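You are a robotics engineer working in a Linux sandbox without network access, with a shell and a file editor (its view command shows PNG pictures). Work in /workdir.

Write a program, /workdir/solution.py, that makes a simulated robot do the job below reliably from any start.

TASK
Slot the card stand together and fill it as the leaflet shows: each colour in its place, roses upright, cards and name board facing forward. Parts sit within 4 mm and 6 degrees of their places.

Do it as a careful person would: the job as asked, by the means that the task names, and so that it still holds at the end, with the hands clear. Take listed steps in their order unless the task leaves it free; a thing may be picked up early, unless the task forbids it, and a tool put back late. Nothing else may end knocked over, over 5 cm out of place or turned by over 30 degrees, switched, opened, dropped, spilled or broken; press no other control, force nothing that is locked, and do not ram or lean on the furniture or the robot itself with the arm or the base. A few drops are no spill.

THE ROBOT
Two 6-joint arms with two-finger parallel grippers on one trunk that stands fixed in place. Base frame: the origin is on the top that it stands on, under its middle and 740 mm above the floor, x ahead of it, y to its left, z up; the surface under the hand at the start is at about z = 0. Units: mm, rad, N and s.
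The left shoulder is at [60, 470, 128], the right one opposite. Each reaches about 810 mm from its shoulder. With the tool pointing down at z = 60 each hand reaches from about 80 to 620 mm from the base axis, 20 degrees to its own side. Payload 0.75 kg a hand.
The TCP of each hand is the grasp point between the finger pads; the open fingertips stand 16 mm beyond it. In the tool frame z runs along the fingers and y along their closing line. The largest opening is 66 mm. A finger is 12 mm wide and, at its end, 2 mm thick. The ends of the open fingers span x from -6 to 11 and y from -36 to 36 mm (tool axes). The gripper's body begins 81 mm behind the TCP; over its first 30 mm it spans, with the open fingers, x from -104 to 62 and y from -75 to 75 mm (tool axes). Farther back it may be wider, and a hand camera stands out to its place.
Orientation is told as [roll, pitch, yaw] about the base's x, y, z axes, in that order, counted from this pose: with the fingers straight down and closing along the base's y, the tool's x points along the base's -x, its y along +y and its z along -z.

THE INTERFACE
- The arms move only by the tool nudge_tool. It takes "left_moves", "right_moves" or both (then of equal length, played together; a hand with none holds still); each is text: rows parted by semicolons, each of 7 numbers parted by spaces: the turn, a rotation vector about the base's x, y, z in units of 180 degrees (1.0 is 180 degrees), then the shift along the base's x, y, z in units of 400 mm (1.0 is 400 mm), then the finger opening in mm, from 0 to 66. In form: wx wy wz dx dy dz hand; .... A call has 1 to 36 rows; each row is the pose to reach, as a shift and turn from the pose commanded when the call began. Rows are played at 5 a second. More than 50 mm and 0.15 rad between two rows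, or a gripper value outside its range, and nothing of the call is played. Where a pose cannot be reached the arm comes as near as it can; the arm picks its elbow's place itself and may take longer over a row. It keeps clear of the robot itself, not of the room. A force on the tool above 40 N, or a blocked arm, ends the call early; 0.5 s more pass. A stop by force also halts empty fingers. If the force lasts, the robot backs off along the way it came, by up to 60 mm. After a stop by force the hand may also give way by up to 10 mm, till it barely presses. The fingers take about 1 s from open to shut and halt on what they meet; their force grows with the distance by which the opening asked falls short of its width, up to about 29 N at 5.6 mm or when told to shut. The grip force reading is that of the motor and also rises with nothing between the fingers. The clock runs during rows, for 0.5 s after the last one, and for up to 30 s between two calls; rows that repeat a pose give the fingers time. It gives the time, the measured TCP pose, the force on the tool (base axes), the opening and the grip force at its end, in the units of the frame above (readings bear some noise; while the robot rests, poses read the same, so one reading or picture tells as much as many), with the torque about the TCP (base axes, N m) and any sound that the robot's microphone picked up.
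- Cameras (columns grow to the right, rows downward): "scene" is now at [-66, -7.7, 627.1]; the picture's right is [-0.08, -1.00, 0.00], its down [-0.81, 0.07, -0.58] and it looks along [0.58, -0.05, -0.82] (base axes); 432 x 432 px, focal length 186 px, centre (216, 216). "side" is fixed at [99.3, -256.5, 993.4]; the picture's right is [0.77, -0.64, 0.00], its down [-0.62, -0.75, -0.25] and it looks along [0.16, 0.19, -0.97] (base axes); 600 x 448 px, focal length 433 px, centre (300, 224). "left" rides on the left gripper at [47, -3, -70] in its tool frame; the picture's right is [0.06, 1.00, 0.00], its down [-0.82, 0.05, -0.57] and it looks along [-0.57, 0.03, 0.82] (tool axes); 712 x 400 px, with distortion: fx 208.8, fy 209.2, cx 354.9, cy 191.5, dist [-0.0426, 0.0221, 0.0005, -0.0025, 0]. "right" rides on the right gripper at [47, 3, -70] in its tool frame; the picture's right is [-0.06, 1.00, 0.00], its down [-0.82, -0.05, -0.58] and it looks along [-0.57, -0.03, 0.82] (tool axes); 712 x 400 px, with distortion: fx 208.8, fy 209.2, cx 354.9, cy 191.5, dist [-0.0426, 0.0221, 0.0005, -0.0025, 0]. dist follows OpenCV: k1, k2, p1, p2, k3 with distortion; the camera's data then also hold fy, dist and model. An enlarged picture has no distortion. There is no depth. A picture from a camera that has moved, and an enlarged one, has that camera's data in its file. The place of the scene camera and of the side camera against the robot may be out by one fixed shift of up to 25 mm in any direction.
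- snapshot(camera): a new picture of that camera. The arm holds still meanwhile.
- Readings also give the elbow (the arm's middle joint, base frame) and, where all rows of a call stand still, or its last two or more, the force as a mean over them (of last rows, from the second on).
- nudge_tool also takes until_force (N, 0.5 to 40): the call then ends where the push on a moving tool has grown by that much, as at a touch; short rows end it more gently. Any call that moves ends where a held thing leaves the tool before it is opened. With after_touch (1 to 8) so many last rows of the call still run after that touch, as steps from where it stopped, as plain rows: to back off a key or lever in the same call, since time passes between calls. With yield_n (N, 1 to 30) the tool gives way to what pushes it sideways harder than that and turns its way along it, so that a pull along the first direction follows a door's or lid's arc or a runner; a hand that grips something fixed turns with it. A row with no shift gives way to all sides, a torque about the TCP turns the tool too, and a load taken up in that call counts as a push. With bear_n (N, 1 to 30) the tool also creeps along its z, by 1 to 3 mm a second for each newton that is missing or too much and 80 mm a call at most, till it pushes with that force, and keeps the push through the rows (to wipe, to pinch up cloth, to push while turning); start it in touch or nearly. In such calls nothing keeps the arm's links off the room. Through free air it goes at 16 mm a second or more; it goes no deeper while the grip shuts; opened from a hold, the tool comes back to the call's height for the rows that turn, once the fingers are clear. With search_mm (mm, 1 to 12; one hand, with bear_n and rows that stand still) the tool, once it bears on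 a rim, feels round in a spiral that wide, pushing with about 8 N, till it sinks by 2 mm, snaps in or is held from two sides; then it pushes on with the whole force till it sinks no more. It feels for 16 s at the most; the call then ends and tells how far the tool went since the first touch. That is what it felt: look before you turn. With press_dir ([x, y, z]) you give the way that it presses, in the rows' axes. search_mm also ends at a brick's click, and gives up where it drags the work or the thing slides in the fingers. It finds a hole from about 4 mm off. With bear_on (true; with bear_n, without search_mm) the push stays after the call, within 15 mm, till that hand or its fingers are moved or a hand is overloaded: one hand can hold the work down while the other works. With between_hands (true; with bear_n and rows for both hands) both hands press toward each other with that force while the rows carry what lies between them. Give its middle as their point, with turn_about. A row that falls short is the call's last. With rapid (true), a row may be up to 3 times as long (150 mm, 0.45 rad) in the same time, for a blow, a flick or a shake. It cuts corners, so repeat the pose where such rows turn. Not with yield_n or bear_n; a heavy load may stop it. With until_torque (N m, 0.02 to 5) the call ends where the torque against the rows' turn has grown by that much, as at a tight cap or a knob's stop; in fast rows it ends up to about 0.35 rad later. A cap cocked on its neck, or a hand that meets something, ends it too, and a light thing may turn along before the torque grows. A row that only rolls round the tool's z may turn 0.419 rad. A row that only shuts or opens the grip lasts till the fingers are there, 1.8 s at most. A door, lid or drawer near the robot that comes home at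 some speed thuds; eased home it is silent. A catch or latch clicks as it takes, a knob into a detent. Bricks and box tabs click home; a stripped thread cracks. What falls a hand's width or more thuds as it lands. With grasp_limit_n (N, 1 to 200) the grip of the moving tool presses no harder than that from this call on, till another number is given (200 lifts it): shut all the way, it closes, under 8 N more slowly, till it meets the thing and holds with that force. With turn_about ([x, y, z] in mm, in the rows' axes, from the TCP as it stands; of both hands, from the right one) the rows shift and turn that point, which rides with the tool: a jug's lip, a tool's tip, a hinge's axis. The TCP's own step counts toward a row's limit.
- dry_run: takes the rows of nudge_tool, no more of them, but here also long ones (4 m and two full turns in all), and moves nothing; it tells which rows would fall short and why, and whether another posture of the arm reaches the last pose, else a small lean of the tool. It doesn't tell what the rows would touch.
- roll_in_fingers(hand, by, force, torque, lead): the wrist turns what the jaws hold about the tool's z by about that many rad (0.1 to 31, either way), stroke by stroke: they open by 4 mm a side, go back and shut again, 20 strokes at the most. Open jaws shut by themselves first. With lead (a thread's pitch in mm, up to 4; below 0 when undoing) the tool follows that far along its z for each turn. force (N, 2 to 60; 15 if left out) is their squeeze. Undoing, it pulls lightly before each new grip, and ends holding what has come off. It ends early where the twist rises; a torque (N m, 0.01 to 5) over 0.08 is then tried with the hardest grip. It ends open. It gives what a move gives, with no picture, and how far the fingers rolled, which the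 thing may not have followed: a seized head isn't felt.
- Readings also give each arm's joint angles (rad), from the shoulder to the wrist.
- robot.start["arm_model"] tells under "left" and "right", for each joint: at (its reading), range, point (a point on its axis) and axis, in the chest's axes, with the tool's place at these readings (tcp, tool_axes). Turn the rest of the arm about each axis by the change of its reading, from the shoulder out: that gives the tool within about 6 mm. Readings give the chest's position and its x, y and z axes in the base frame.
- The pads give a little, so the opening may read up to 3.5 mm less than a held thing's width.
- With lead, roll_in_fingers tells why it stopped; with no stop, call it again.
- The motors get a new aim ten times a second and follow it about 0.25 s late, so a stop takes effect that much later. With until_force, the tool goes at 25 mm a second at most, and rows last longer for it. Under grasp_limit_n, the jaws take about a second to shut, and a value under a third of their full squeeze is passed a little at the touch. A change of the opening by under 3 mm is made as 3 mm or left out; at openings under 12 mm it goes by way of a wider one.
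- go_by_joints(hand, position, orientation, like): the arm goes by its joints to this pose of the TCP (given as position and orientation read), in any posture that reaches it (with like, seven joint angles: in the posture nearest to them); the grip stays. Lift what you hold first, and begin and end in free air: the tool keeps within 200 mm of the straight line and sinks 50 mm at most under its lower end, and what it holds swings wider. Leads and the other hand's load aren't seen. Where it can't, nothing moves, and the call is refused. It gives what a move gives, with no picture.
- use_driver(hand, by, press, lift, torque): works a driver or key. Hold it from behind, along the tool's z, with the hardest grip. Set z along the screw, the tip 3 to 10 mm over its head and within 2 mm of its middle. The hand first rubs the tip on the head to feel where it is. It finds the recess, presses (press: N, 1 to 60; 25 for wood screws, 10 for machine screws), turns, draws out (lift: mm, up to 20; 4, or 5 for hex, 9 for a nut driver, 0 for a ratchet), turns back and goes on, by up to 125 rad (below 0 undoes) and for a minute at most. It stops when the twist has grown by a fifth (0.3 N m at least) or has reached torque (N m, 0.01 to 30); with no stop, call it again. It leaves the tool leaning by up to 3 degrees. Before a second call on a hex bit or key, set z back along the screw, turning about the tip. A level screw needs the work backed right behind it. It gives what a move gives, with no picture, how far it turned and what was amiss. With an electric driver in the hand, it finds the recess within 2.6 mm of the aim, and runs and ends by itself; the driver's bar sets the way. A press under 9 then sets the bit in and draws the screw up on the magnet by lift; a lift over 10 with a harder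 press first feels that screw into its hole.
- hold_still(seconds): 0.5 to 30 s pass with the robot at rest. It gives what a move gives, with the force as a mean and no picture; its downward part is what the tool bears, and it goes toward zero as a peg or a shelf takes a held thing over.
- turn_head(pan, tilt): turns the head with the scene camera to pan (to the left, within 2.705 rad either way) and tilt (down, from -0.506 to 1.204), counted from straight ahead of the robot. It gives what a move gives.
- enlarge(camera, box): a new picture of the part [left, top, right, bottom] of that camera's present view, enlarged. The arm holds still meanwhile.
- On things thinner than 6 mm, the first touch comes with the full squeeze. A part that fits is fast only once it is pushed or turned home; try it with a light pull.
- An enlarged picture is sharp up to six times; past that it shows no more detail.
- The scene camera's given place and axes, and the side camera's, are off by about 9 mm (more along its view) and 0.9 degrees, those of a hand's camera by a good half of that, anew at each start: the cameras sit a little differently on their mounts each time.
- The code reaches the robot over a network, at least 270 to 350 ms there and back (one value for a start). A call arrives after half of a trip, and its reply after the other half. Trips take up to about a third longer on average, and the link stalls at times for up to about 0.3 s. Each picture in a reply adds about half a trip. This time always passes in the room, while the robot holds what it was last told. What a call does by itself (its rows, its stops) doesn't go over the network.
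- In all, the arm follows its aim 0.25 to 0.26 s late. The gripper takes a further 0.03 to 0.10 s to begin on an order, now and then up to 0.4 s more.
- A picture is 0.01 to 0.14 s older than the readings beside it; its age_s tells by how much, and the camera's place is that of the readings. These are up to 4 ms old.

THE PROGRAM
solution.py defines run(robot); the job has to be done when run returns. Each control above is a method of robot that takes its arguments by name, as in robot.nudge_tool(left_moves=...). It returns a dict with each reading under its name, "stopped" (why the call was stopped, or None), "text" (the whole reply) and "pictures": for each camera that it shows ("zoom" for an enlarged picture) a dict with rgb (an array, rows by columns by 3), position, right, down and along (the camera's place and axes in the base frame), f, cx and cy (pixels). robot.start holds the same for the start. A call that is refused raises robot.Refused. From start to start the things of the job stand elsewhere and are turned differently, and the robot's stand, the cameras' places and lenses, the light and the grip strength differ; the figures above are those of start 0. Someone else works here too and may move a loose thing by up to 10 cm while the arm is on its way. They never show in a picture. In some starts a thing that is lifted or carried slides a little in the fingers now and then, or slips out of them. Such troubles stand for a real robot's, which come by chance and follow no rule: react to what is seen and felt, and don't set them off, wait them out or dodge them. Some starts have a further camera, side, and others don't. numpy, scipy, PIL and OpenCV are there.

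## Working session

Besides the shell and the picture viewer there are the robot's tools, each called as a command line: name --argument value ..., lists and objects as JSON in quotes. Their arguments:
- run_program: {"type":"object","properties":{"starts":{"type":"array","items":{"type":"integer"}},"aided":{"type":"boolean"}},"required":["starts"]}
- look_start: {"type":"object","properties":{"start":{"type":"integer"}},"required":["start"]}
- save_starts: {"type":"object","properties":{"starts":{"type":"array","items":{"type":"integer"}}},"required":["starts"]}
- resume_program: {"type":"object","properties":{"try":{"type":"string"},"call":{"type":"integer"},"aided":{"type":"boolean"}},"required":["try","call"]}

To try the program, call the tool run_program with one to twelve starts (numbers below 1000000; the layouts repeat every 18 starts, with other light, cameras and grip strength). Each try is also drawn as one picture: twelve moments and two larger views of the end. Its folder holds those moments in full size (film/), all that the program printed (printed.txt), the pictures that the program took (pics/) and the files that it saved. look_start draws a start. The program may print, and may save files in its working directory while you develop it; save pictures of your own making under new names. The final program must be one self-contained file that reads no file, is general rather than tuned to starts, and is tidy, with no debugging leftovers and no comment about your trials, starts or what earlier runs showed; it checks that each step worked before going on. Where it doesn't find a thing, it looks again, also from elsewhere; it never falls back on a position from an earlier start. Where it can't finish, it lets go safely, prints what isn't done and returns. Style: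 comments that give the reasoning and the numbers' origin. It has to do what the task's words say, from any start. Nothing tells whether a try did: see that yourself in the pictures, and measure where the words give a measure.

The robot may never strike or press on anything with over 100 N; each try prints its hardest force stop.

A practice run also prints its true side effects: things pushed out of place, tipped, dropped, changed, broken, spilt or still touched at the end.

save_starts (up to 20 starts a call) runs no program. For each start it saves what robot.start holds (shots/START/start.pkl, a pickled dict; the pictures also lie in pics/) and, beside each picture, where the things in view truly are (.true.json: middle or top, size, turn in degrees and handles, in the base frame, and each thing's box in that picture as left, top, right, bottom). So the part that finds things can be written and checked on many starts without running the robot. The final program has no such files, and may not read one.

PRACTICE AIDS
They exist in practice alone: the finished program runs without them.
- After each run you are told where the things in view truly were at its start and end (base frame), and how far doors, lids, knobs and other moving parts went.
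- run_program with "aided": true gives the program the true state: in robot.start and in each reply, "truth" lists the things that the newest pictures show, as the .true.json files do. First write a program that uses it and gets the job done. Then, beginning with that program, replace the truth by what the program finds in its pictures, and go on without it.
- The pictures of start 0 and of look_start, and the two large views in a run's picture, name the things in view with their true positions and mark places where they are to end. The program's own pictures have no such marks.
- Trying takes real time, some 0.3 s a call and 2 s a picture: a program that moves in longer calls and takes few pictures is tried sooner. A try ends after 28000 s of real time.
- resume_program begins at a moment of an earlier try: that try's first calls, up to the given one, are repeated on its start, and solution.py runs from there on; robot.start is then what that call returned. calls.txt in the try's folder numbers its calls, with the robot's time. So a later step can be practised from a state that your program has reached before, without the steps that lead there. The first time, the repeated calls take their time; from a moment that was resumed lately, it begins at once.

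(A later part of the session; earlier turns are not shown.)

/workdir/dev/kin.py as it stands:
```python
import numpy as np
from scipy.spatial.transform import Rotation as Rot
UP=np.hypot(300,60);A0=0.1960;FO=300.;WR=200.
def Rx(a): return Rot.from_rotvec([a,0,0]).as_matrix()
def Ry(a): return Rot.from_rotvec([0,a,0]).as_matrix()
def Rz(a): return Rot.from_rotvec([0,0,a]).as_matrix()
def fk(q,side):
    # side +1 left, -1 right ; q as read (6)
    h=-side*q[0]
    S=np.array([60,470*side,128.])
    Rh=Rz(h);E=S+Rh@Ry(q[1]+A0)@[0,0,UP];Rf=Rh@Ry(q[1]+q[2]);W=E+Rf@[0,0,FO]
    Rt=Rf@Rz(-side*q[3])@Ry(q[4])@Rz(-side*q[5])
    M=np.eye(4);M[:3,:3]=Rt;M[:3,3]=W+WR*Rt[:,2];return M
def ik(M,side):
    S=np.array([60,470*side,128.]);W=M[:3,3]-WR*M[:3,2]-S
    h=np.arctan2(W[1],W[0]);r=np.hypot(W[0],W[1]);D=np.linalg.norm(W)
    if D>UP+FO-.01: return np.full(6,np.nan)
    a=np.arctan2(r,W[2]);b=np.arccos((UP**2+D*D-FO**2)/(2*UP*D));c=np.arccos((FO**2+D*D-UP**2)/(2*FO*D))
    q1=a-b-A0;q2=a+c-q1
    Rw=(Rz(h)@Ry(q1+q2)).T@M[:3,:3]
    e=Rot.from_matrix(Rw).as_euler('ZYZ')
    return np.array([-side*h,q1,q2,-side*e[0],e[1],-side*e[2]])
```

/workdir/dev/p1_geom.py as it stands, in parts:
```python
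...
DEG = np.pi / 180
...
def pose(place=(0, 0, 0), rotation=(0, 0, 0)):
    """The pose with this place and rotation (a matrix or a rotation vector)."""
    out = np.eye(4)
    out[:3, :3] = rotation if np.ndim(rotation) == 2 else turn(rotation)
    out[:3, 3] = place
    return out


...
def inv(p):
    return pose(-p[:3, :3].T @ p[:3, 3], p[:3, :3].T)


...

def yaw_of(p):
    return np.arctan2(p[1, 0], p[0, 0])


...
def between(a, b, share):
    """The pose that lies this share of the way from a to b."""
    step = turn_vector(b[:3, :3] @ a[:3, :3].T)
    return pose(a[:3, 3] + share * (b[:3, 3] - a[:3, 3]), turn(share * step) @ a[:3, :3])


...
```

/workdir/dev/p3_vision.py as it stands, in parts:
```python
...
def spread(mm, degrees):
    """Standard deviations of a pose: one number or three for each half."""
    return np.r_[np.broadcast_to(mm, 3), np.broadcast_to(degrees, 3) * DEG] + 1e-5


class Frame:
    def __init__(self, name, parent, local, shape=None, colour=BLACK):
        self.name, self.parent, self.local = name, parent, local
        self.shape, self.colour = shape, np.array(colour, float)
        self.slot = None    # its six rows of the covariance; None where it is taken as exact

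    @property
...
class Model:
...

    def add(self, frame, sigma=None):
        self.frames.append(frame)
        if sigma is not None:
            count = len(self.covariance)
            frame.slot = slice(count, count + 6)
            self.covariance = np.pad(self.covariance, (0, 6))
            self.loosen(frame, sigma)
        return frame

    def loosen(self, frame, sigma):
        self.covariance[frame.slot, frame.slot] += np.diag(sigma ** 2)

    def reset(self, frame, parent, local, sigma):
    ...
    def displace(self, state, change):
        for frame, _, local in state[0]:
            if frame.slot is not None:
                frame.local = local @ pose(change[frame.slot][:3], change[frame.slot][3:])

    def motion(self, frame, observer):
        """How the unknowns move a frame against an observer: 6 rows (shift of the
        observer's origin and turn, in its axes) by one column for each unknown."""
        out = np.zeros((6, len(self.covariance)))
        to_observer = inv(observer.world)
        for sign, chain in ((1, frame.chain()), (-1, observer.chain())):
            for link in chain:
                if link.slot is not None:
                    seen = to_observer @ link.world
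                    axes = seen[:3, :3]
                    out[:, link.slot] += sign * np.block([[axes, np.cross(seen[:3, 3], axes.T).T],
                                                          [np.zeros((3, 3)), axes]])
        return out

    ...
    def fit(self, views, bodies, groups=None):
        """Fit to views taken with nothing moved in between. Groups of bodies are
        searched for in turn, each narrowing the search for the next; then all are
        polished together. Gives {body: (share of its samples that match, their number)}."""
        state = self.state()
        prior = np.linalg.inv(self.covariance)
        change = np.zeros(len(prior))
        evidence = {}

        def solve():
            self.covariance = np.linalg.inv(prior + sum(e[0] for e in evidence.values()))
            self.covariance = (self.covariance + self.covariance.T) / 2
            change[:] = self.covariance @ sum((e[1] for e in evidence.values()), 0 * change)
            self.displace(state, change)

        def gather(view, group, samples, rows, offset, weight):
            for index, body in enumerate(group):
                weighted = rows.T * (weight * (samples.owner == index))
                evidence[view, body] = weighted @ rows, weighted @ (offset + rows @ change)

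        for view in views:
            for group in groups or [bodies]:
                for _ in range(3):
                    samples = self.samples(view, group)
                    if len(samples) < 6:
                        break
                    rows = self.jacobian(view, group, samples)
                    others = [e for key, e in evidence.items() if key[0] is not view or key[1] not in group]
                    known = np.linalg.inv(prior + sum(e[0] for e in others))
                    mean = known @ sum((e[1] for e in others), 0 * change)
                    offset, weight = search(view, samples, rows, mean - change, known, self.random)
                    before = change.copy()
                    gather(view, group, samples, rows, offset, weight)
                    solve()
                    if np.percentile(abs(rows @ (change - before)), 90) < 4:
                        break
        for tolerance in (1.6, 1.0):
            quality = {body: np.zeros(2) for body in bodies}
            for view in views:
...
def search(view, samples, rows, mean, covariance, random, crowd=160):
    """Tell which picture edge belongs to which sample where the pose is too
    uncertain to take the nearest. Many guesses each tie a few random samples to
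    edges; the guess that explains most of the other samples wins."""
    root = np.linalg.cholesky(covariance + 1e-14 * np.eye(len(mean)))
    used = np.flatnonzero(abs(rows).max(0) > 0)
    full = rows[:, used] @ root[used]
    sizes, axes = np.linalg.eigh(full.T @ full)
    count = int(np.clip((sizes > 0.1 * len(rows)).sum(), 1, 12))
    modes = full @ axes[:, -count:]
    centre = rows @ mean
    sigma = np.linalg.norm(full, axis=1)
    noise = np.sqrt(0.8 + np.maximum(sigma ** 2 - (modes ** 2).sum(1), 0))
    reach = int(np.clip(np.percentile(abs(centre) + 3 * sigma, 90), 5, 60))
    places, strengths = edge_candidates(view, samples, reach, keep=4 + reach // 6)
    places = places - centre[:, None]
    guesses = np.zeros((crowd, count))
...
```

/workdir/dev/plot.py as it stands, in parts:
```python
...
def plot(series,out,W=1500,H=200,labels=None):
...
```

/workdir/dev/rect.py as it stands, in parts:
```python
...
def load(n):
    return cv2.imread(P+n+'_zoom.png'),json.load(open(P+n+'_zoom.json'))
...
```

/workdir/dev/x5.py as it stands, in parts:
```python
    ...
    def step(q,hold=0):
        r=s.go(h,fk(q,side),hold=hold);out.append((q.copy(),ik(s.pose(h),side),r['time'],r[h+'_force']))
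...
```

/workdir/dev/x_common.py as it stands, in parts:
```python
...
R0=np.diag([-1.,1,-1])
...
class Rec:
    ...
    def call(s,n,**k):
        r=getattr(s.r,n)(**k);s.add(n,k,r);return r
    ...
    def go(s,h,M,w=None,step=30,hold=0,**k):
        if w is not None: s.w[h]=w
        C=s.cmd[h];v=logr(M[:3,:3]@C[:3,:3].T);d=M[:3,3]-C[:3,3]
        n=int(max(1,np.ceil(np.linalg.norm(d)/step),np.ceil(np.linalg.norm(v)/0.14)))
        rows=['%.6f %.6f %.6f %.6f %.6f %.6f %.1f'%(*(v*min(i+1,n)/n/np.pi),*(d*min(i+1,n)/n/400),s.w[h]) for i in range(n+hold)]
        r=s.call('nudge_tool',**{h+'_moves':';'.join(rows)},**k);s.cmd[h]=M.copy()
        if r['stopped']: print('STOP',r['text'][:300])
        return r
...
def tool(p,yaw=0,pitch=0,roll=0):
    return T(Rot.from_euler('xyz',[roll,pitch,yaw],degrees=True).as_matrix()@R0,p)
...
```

View /workdir/pics/a.png

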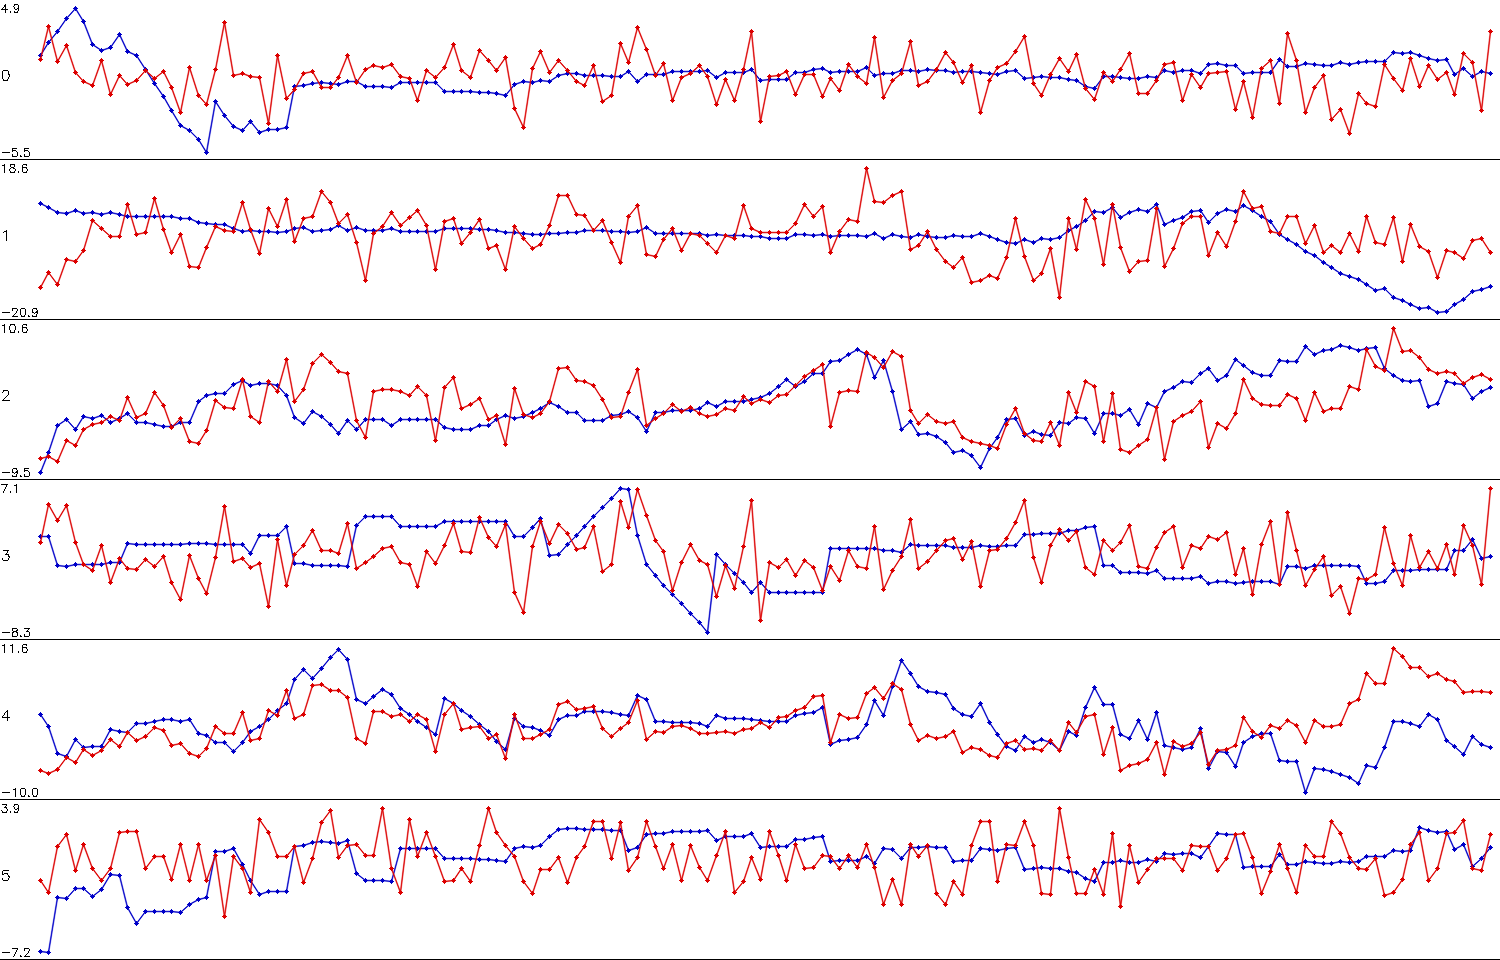

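```bash
cd /workdir && cat > dev/x6.py <<'E'
def run(robot):
    s=Rec(robot)
    for h in s.cmd: s.cmd[h][:3,:3]=R0
    s.go('left',tool([300,520,330]));h='right';side=-1
    s.go(h,tool([270,-20,110],60));out=[]
    rad=np.array([210,450,0.])/np.hypot(210,450);tan=np.cross([0,0,1],rad);C=np.zeros(3)
    def seq(offs):
        rows=['0 0 0 %.6f %.6f %.6f 66'%tuple(np.array(d)/400) for d in offs]
        r=s.call('nudge_tool',right_moves=';'.join(rows));C[:]+=offs[-1]
        out.append((np.array([rad,tan,[0,0,1]])@C,np.array([rad,tan,[0,0,1]])@r['right_position'],np.array(r['right_orientation']),r['right_joint angles']))
    Z=np.array([0,0,1.])
    for d,n in((0*rad,10),(.25*tan,14),(-.25*tan,14),(.25*rad,14),(-.25*rad,14)):
        for k in range(n): seq([d+10*Z,d+20*Z,d+20*Z,d+15*Z,d+10*Z,d+5*Z,d+2*Z,d])
    # the same, always coming from the same side
    for d,n in((0*rad,8),(.25*tan,12),(.25*rad,12)):
        for k in range(n): e=d-6*tan-6*rad;seq([e+10*Z,e+20*Z,e+20*Z,d+20*Z,d+15*Z,d+10*Z,d+5*Z,d+2*Z,d])
    # slow descent in single rows
    seq([20*Z,20*Z])
    for k in range(20): seq([-1.5*Z])
    pickle.dump(out,open('out.pkl','wb'))
E
cat dev/x_common.py dev/kin.py dev/x6.py > solution.py
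```

```text
(no output)
```

run_program --starts '[0]'

```text
start 0: the program ran to its end; ended at 272 s after 121 calls; force stops 0; side effects: none; picture: runs/010_start0/film.png
truly, at the start (base frame, mm): card stand base middle [277.0, -34.0, 10.0], turned -33.0 degrees; stepped side panel middle [539.0, 177.0, 64.0], turned 160.0 degrees; stepped side panel middle [580.0, 161.0, 64.0], turned 160.0 degrees; card ledge middle [160.0, -278.0, 15.0], turned -145.0 degrees; card ledge middle [299.0, -355.0, 15.0], turned -81.0 degrees; card ledge middle [376.0, -329.0, 15.0], turned -97.0 degrees; name board middle [440.0, -278.0, 21.0], turned -89.0 degrees; back rail middle [482.0, -278.0, 25.0], turned -89.0 degrees; greeting card middle [294.0, 184.0, 50.0], turned -93.0 degrees; greeting card middle [359.0, 289.0, 50.0], turned -93.0 degrees; greeting card middle [229.0, 187.0, 50.0], turned -93.0 degrees; greeting card middle [349.0, 181.0, 50.0], turned -93.0 degrees; greeting card middle [234.0, 295.0, 50.0], turned -93.0 degrees; greeting card middle [299.0, 292.0, 50.0], turned -93.0 degrees; wide slotted block middle [294.0, 238.0, 10.0], turned -93.0 degrees; short slotted block middle [559.0, 169.0, 8.0], turned -110.0 degrees
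truly, at the end (base frame, mm): card stand base middle [277.0, -34.0, 10.0], turned -33.0 degrees; stepped side panel middle [539.0, 177.0, 64.0], turned 160.0 degrees; stepped side panel middle [580.0, 161.0, 64.0], turned 160.0 degrees; card ledge middle [160.0, -278.0, 15.0], turned -145.0 degrees; card ledge middle [299.0, -355.0, 15.0], turned -81.0 degrees; card ledge middle [376.0, -329.0, 15.0], turned -97.0 degrees; name board middle [440.0, -278.0, 21.0], turned -89.0 degrees; back rail middle [482.0, -278.0, 25.0], turned -89.0 degrees; greeting card middle [294.0, 184.0, 50.0], turned -93.0 degrees; greeting card middle [359.0, 289.0, 50.0], turned -93.0 degrees; greeting card middle [229.0, 187.0, 50.0], turned -93.0 degrees; greeting card middle [349.0, 181.0, 50.0], turned -93.0 degrees; greeting card middle [234.0, 295.0, 50.0], turned -93.0 degrees; greeting card middle [299.0, 292.0, 50.0], turned -93.0 degrees; wide slotted block middle [294.0, 238.0, 10.0], turned -93.0 degrees; long locking wedge middle [294.0, 485.0, 11.0], turned -90.0 degrees
```

```bash
cd /workdir && python3 - <<'E'
import pickle,numpy as np,glob,sys
sys.path.insert(0,'dev');from plot import plot
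o=pickle.load(open(sorted(glob.glob('runs/*/out.pkl'))[-1],'rb'))
C=np.array([x[0] for x in o]);P=np.array([x[1] for x in o]);O=np.array([x[2] for x in o])*1000;Q=np.array([x[3] for x in o])*1000
plot([[C[:,j],P[:,j]-P[1,j]] for j in range(2)]+[[P[:,2]-C[:,2]]]+[[O[:,j]-O[1,j] for j in range(3)]]+[[Q[:,j]-Q[1,j] for j in(0,4,6)]],'pics/a.png',H=220,labels=['rad','tan','z err','rpy','q0 q3 q5'])
E
```

```text
(no output)
```

View /workdir/pics/a.png

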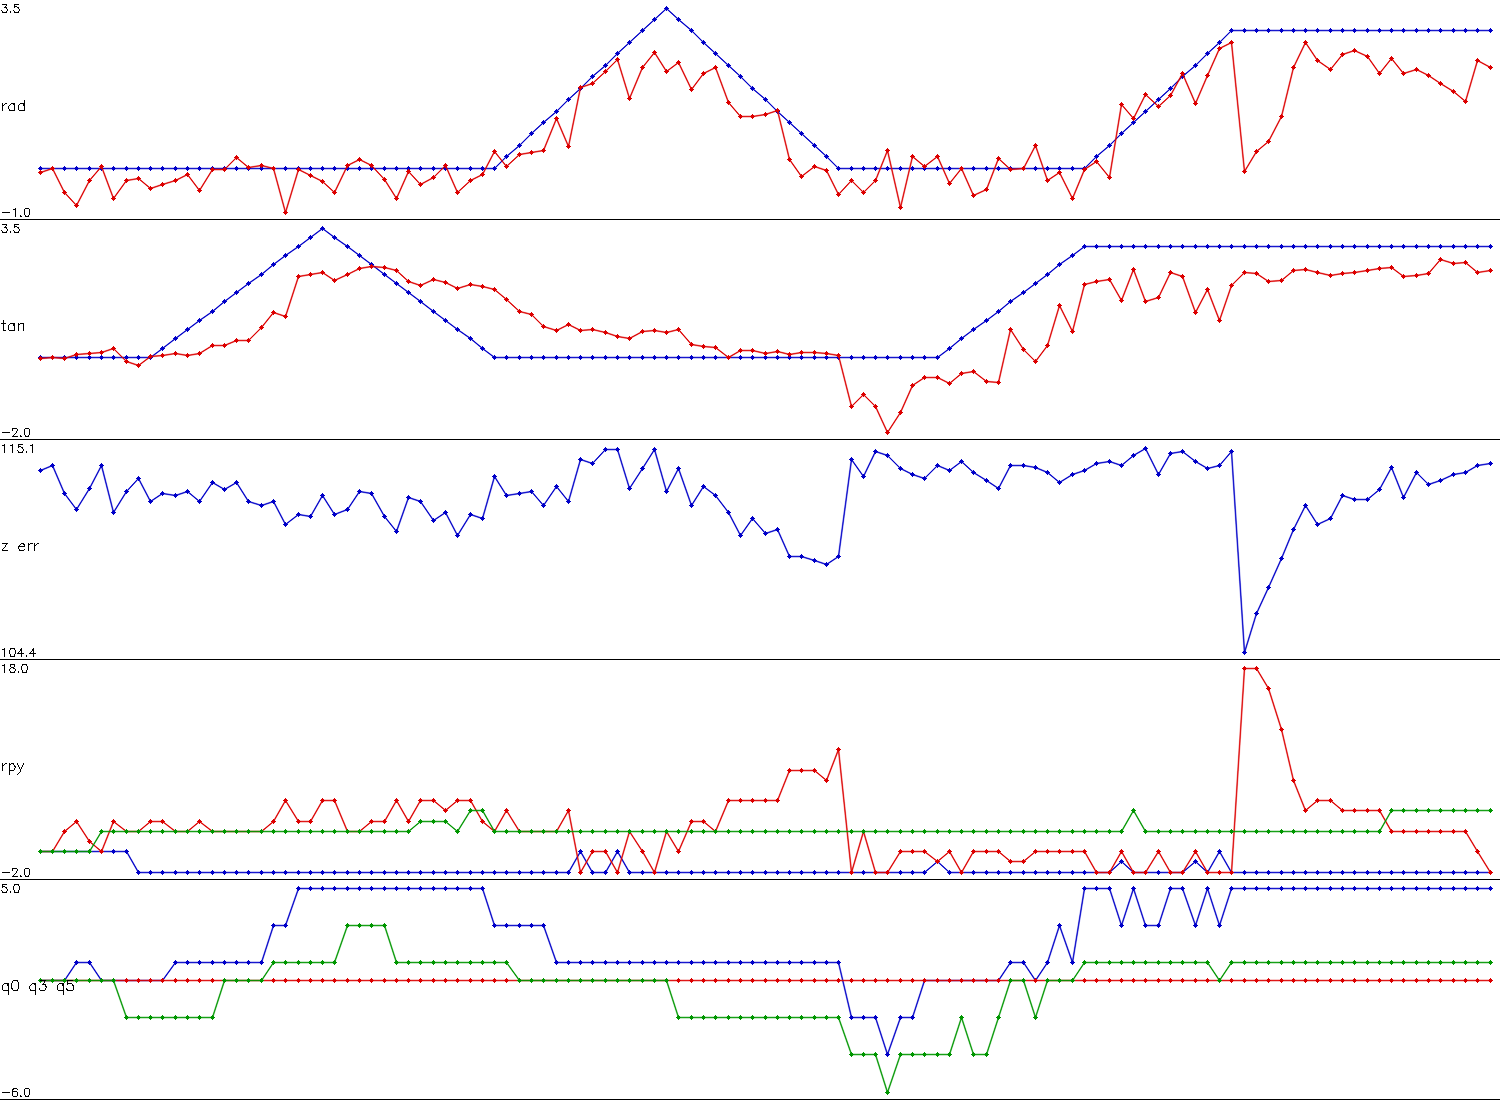

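```bash
cd /workdir
python3 - <<'E'
import pickle
L=pickle.load(open('runs/008_start0/log.pkl','rb'))
for n,a,d,t in L:
    if n=='enlarge': print(d.keys(),d['text'][:600]);break
E
python3 - <<'E'
s=open('/workdir/dev/p3_vision.py').read()
s=s.replace("np.broadcast_to(degrees, 3) * DEG] + 1e-5","np.broadcast_to(degrees, 3) * DEG]")
s=s.replace("""        self.slot = None    # its six rows of the covariance; None where it is taken as exact
""","""        self.free = []      # which of its three shifts and three turns are unknowns
        self.slot = None    # their rows of the covariance
""")
s=s.replace("""    def add(self, frame, sigma=None):
        self.frames.append(frame)
        if sigma is not None:
            count = len(self.covariance)
            frame.slot = slice(count, count + 6)
            self.covariance = np.pad(self.covariance, (0, 6))
            self.loosen(frame, sigma)
        return frame

    def loosen(self, frame, sigma):
        self.covariance[frame.slot, frame.slot] += np.diag(sigma ** 2)
""","""    def add(self, frame, sigma=None, free=range(6)):
        self.frames.append(frame)
        if sigma is not None:
            count = len(self.covariance)
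            frame.free, frame.slot = list(free), slice(count, count + len(free))
            self.covariance = np.pad(self.covariance, (0, len(free)))
            self.loosen(frame, sigma)
        return frame

    def loosen(self, frame, sigma):
        self.covariance[frame.slot, frame.slot] += np.diag(sigma[frame.free] ** 2)

    def fade(self, frame, keep, sigma):
        \"\"\"Let a frame's offset from its parent partly die away, and a new one arise.\"\"\"
        frame.local = between(np.eye(4), frame.local, keep)
        self.covariance[frame.slot] *= keep
        self.covariance[:, frame.slot] *= keep
        self.loosen(frame, sigma * np.sqrt(1 - keep ** 2))
""")
s=s.replace("""                frame.local = local @ pose(change[frame.slot][:3], change[frame.slot][3:])
""","""                step = np.zeros(6)
                step[frame.free] = change[frame.slot]
                frame.local = local @ pose(step[:3], step[3:])
""")
s=s.replace("""                    axes = seen[:3, :3]
                    out[:, link.slot] += sign * np.block([[axes, np.cross(seen[:3, 3], axes.T).T],
                                                          [np.zeros((3, 3)), axes]])
""","""                    out[:, link.slot] += sign * adjoint(seen)[:, link.free]
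""")
s=s.replace("""        prior = np.linalg.inv(self.covariance)
        change = np.zeros(len(prior))
        evidence = {}

        def solve():
            self.covariance = np.linalg.inv(prior + sum(e[0] for e in evidence.values()))
            self.covariance = (self.covariance + self.covariance.T) / 2
            change[:] = self.covariance @ sum((e[1] for e in evidence.values()), 0 * change)
            self.displace(state, change)
""","""        prior = self.covariance
        change = np.zeros(len(prior))
        evidence = {}

        def posterior(items):
            information = sum((item[0] for item in items), 0 * prior)
            covariance = np.linalg.solve(np.eye(len(prior)) + prior @ information, prior)
            covariance = (covariance + covariance.T) / 2
            return covariance @ sum((item[1] for item in items), 0 * change), covariance

        def solve():
            change[:], self.covariance = posterior(evidence.values())
            self.displace(state, change)
""")
s=s.replace("""                    others = [e for key, e in evidence.items() if key[0] is not view or key[1] not in group]
                    known = np.linalg.inv(prior + sum(e[0] for e in others))
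                    mean = known @ sum((e[1] for e in others), 0 * change)
""","""                    mean, known = posterior([item for (seen, body), item in evidence.items()
                                             if seen is not view or body not in group])
""")
s=s.replace("""    root = np.linalg.cholesky(covariance + 1e-14 * np.eye(len(mean)))
    used = np.flatnonzero(abs(rows).max(0) > 0)
    full = rows[:, used] @ root[used]
""","""    used = np.flatnonzero(abs(rows).max(0) > 0)
    sizes, axes = np.linalg.eigh(covariance[np.ix_(used, used)])
    full = rows[:, used] @ (axes * np.sqrt(np.maximum(sizes, 0)))
""")
open('/workdir/dev/p3_vision.py','w').write(s)
s=open('/workdir/dev/p1_geom.py').read()
s=s.replace("""def yaw_of(p):""",'''def adjoint(p):
    """Carries a small shift and turn from a pose's own axes into those it is given in."""
    out = np.zeros((6, 6))
    x, y, z = p[:3, 3]
    out[:3, :3] = out[3:, 3:] = p[:3, :3]
    out[:3, 3:] = np.array([[0, -z, y], [z, 0, -x], [-y, x, 0]]) @ p[:3, :3]
    return out


def yaw_of(p):''')
open('/workdir/dev/p1_geom.py','w').write(s)
E
```

```text
dict_keys(['stopped', 'text', '4.50 times; it has an f, cx and cy of its own', 'truth', 'pictures']) 4.50 times; it has an f, cx and cy of its own
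```

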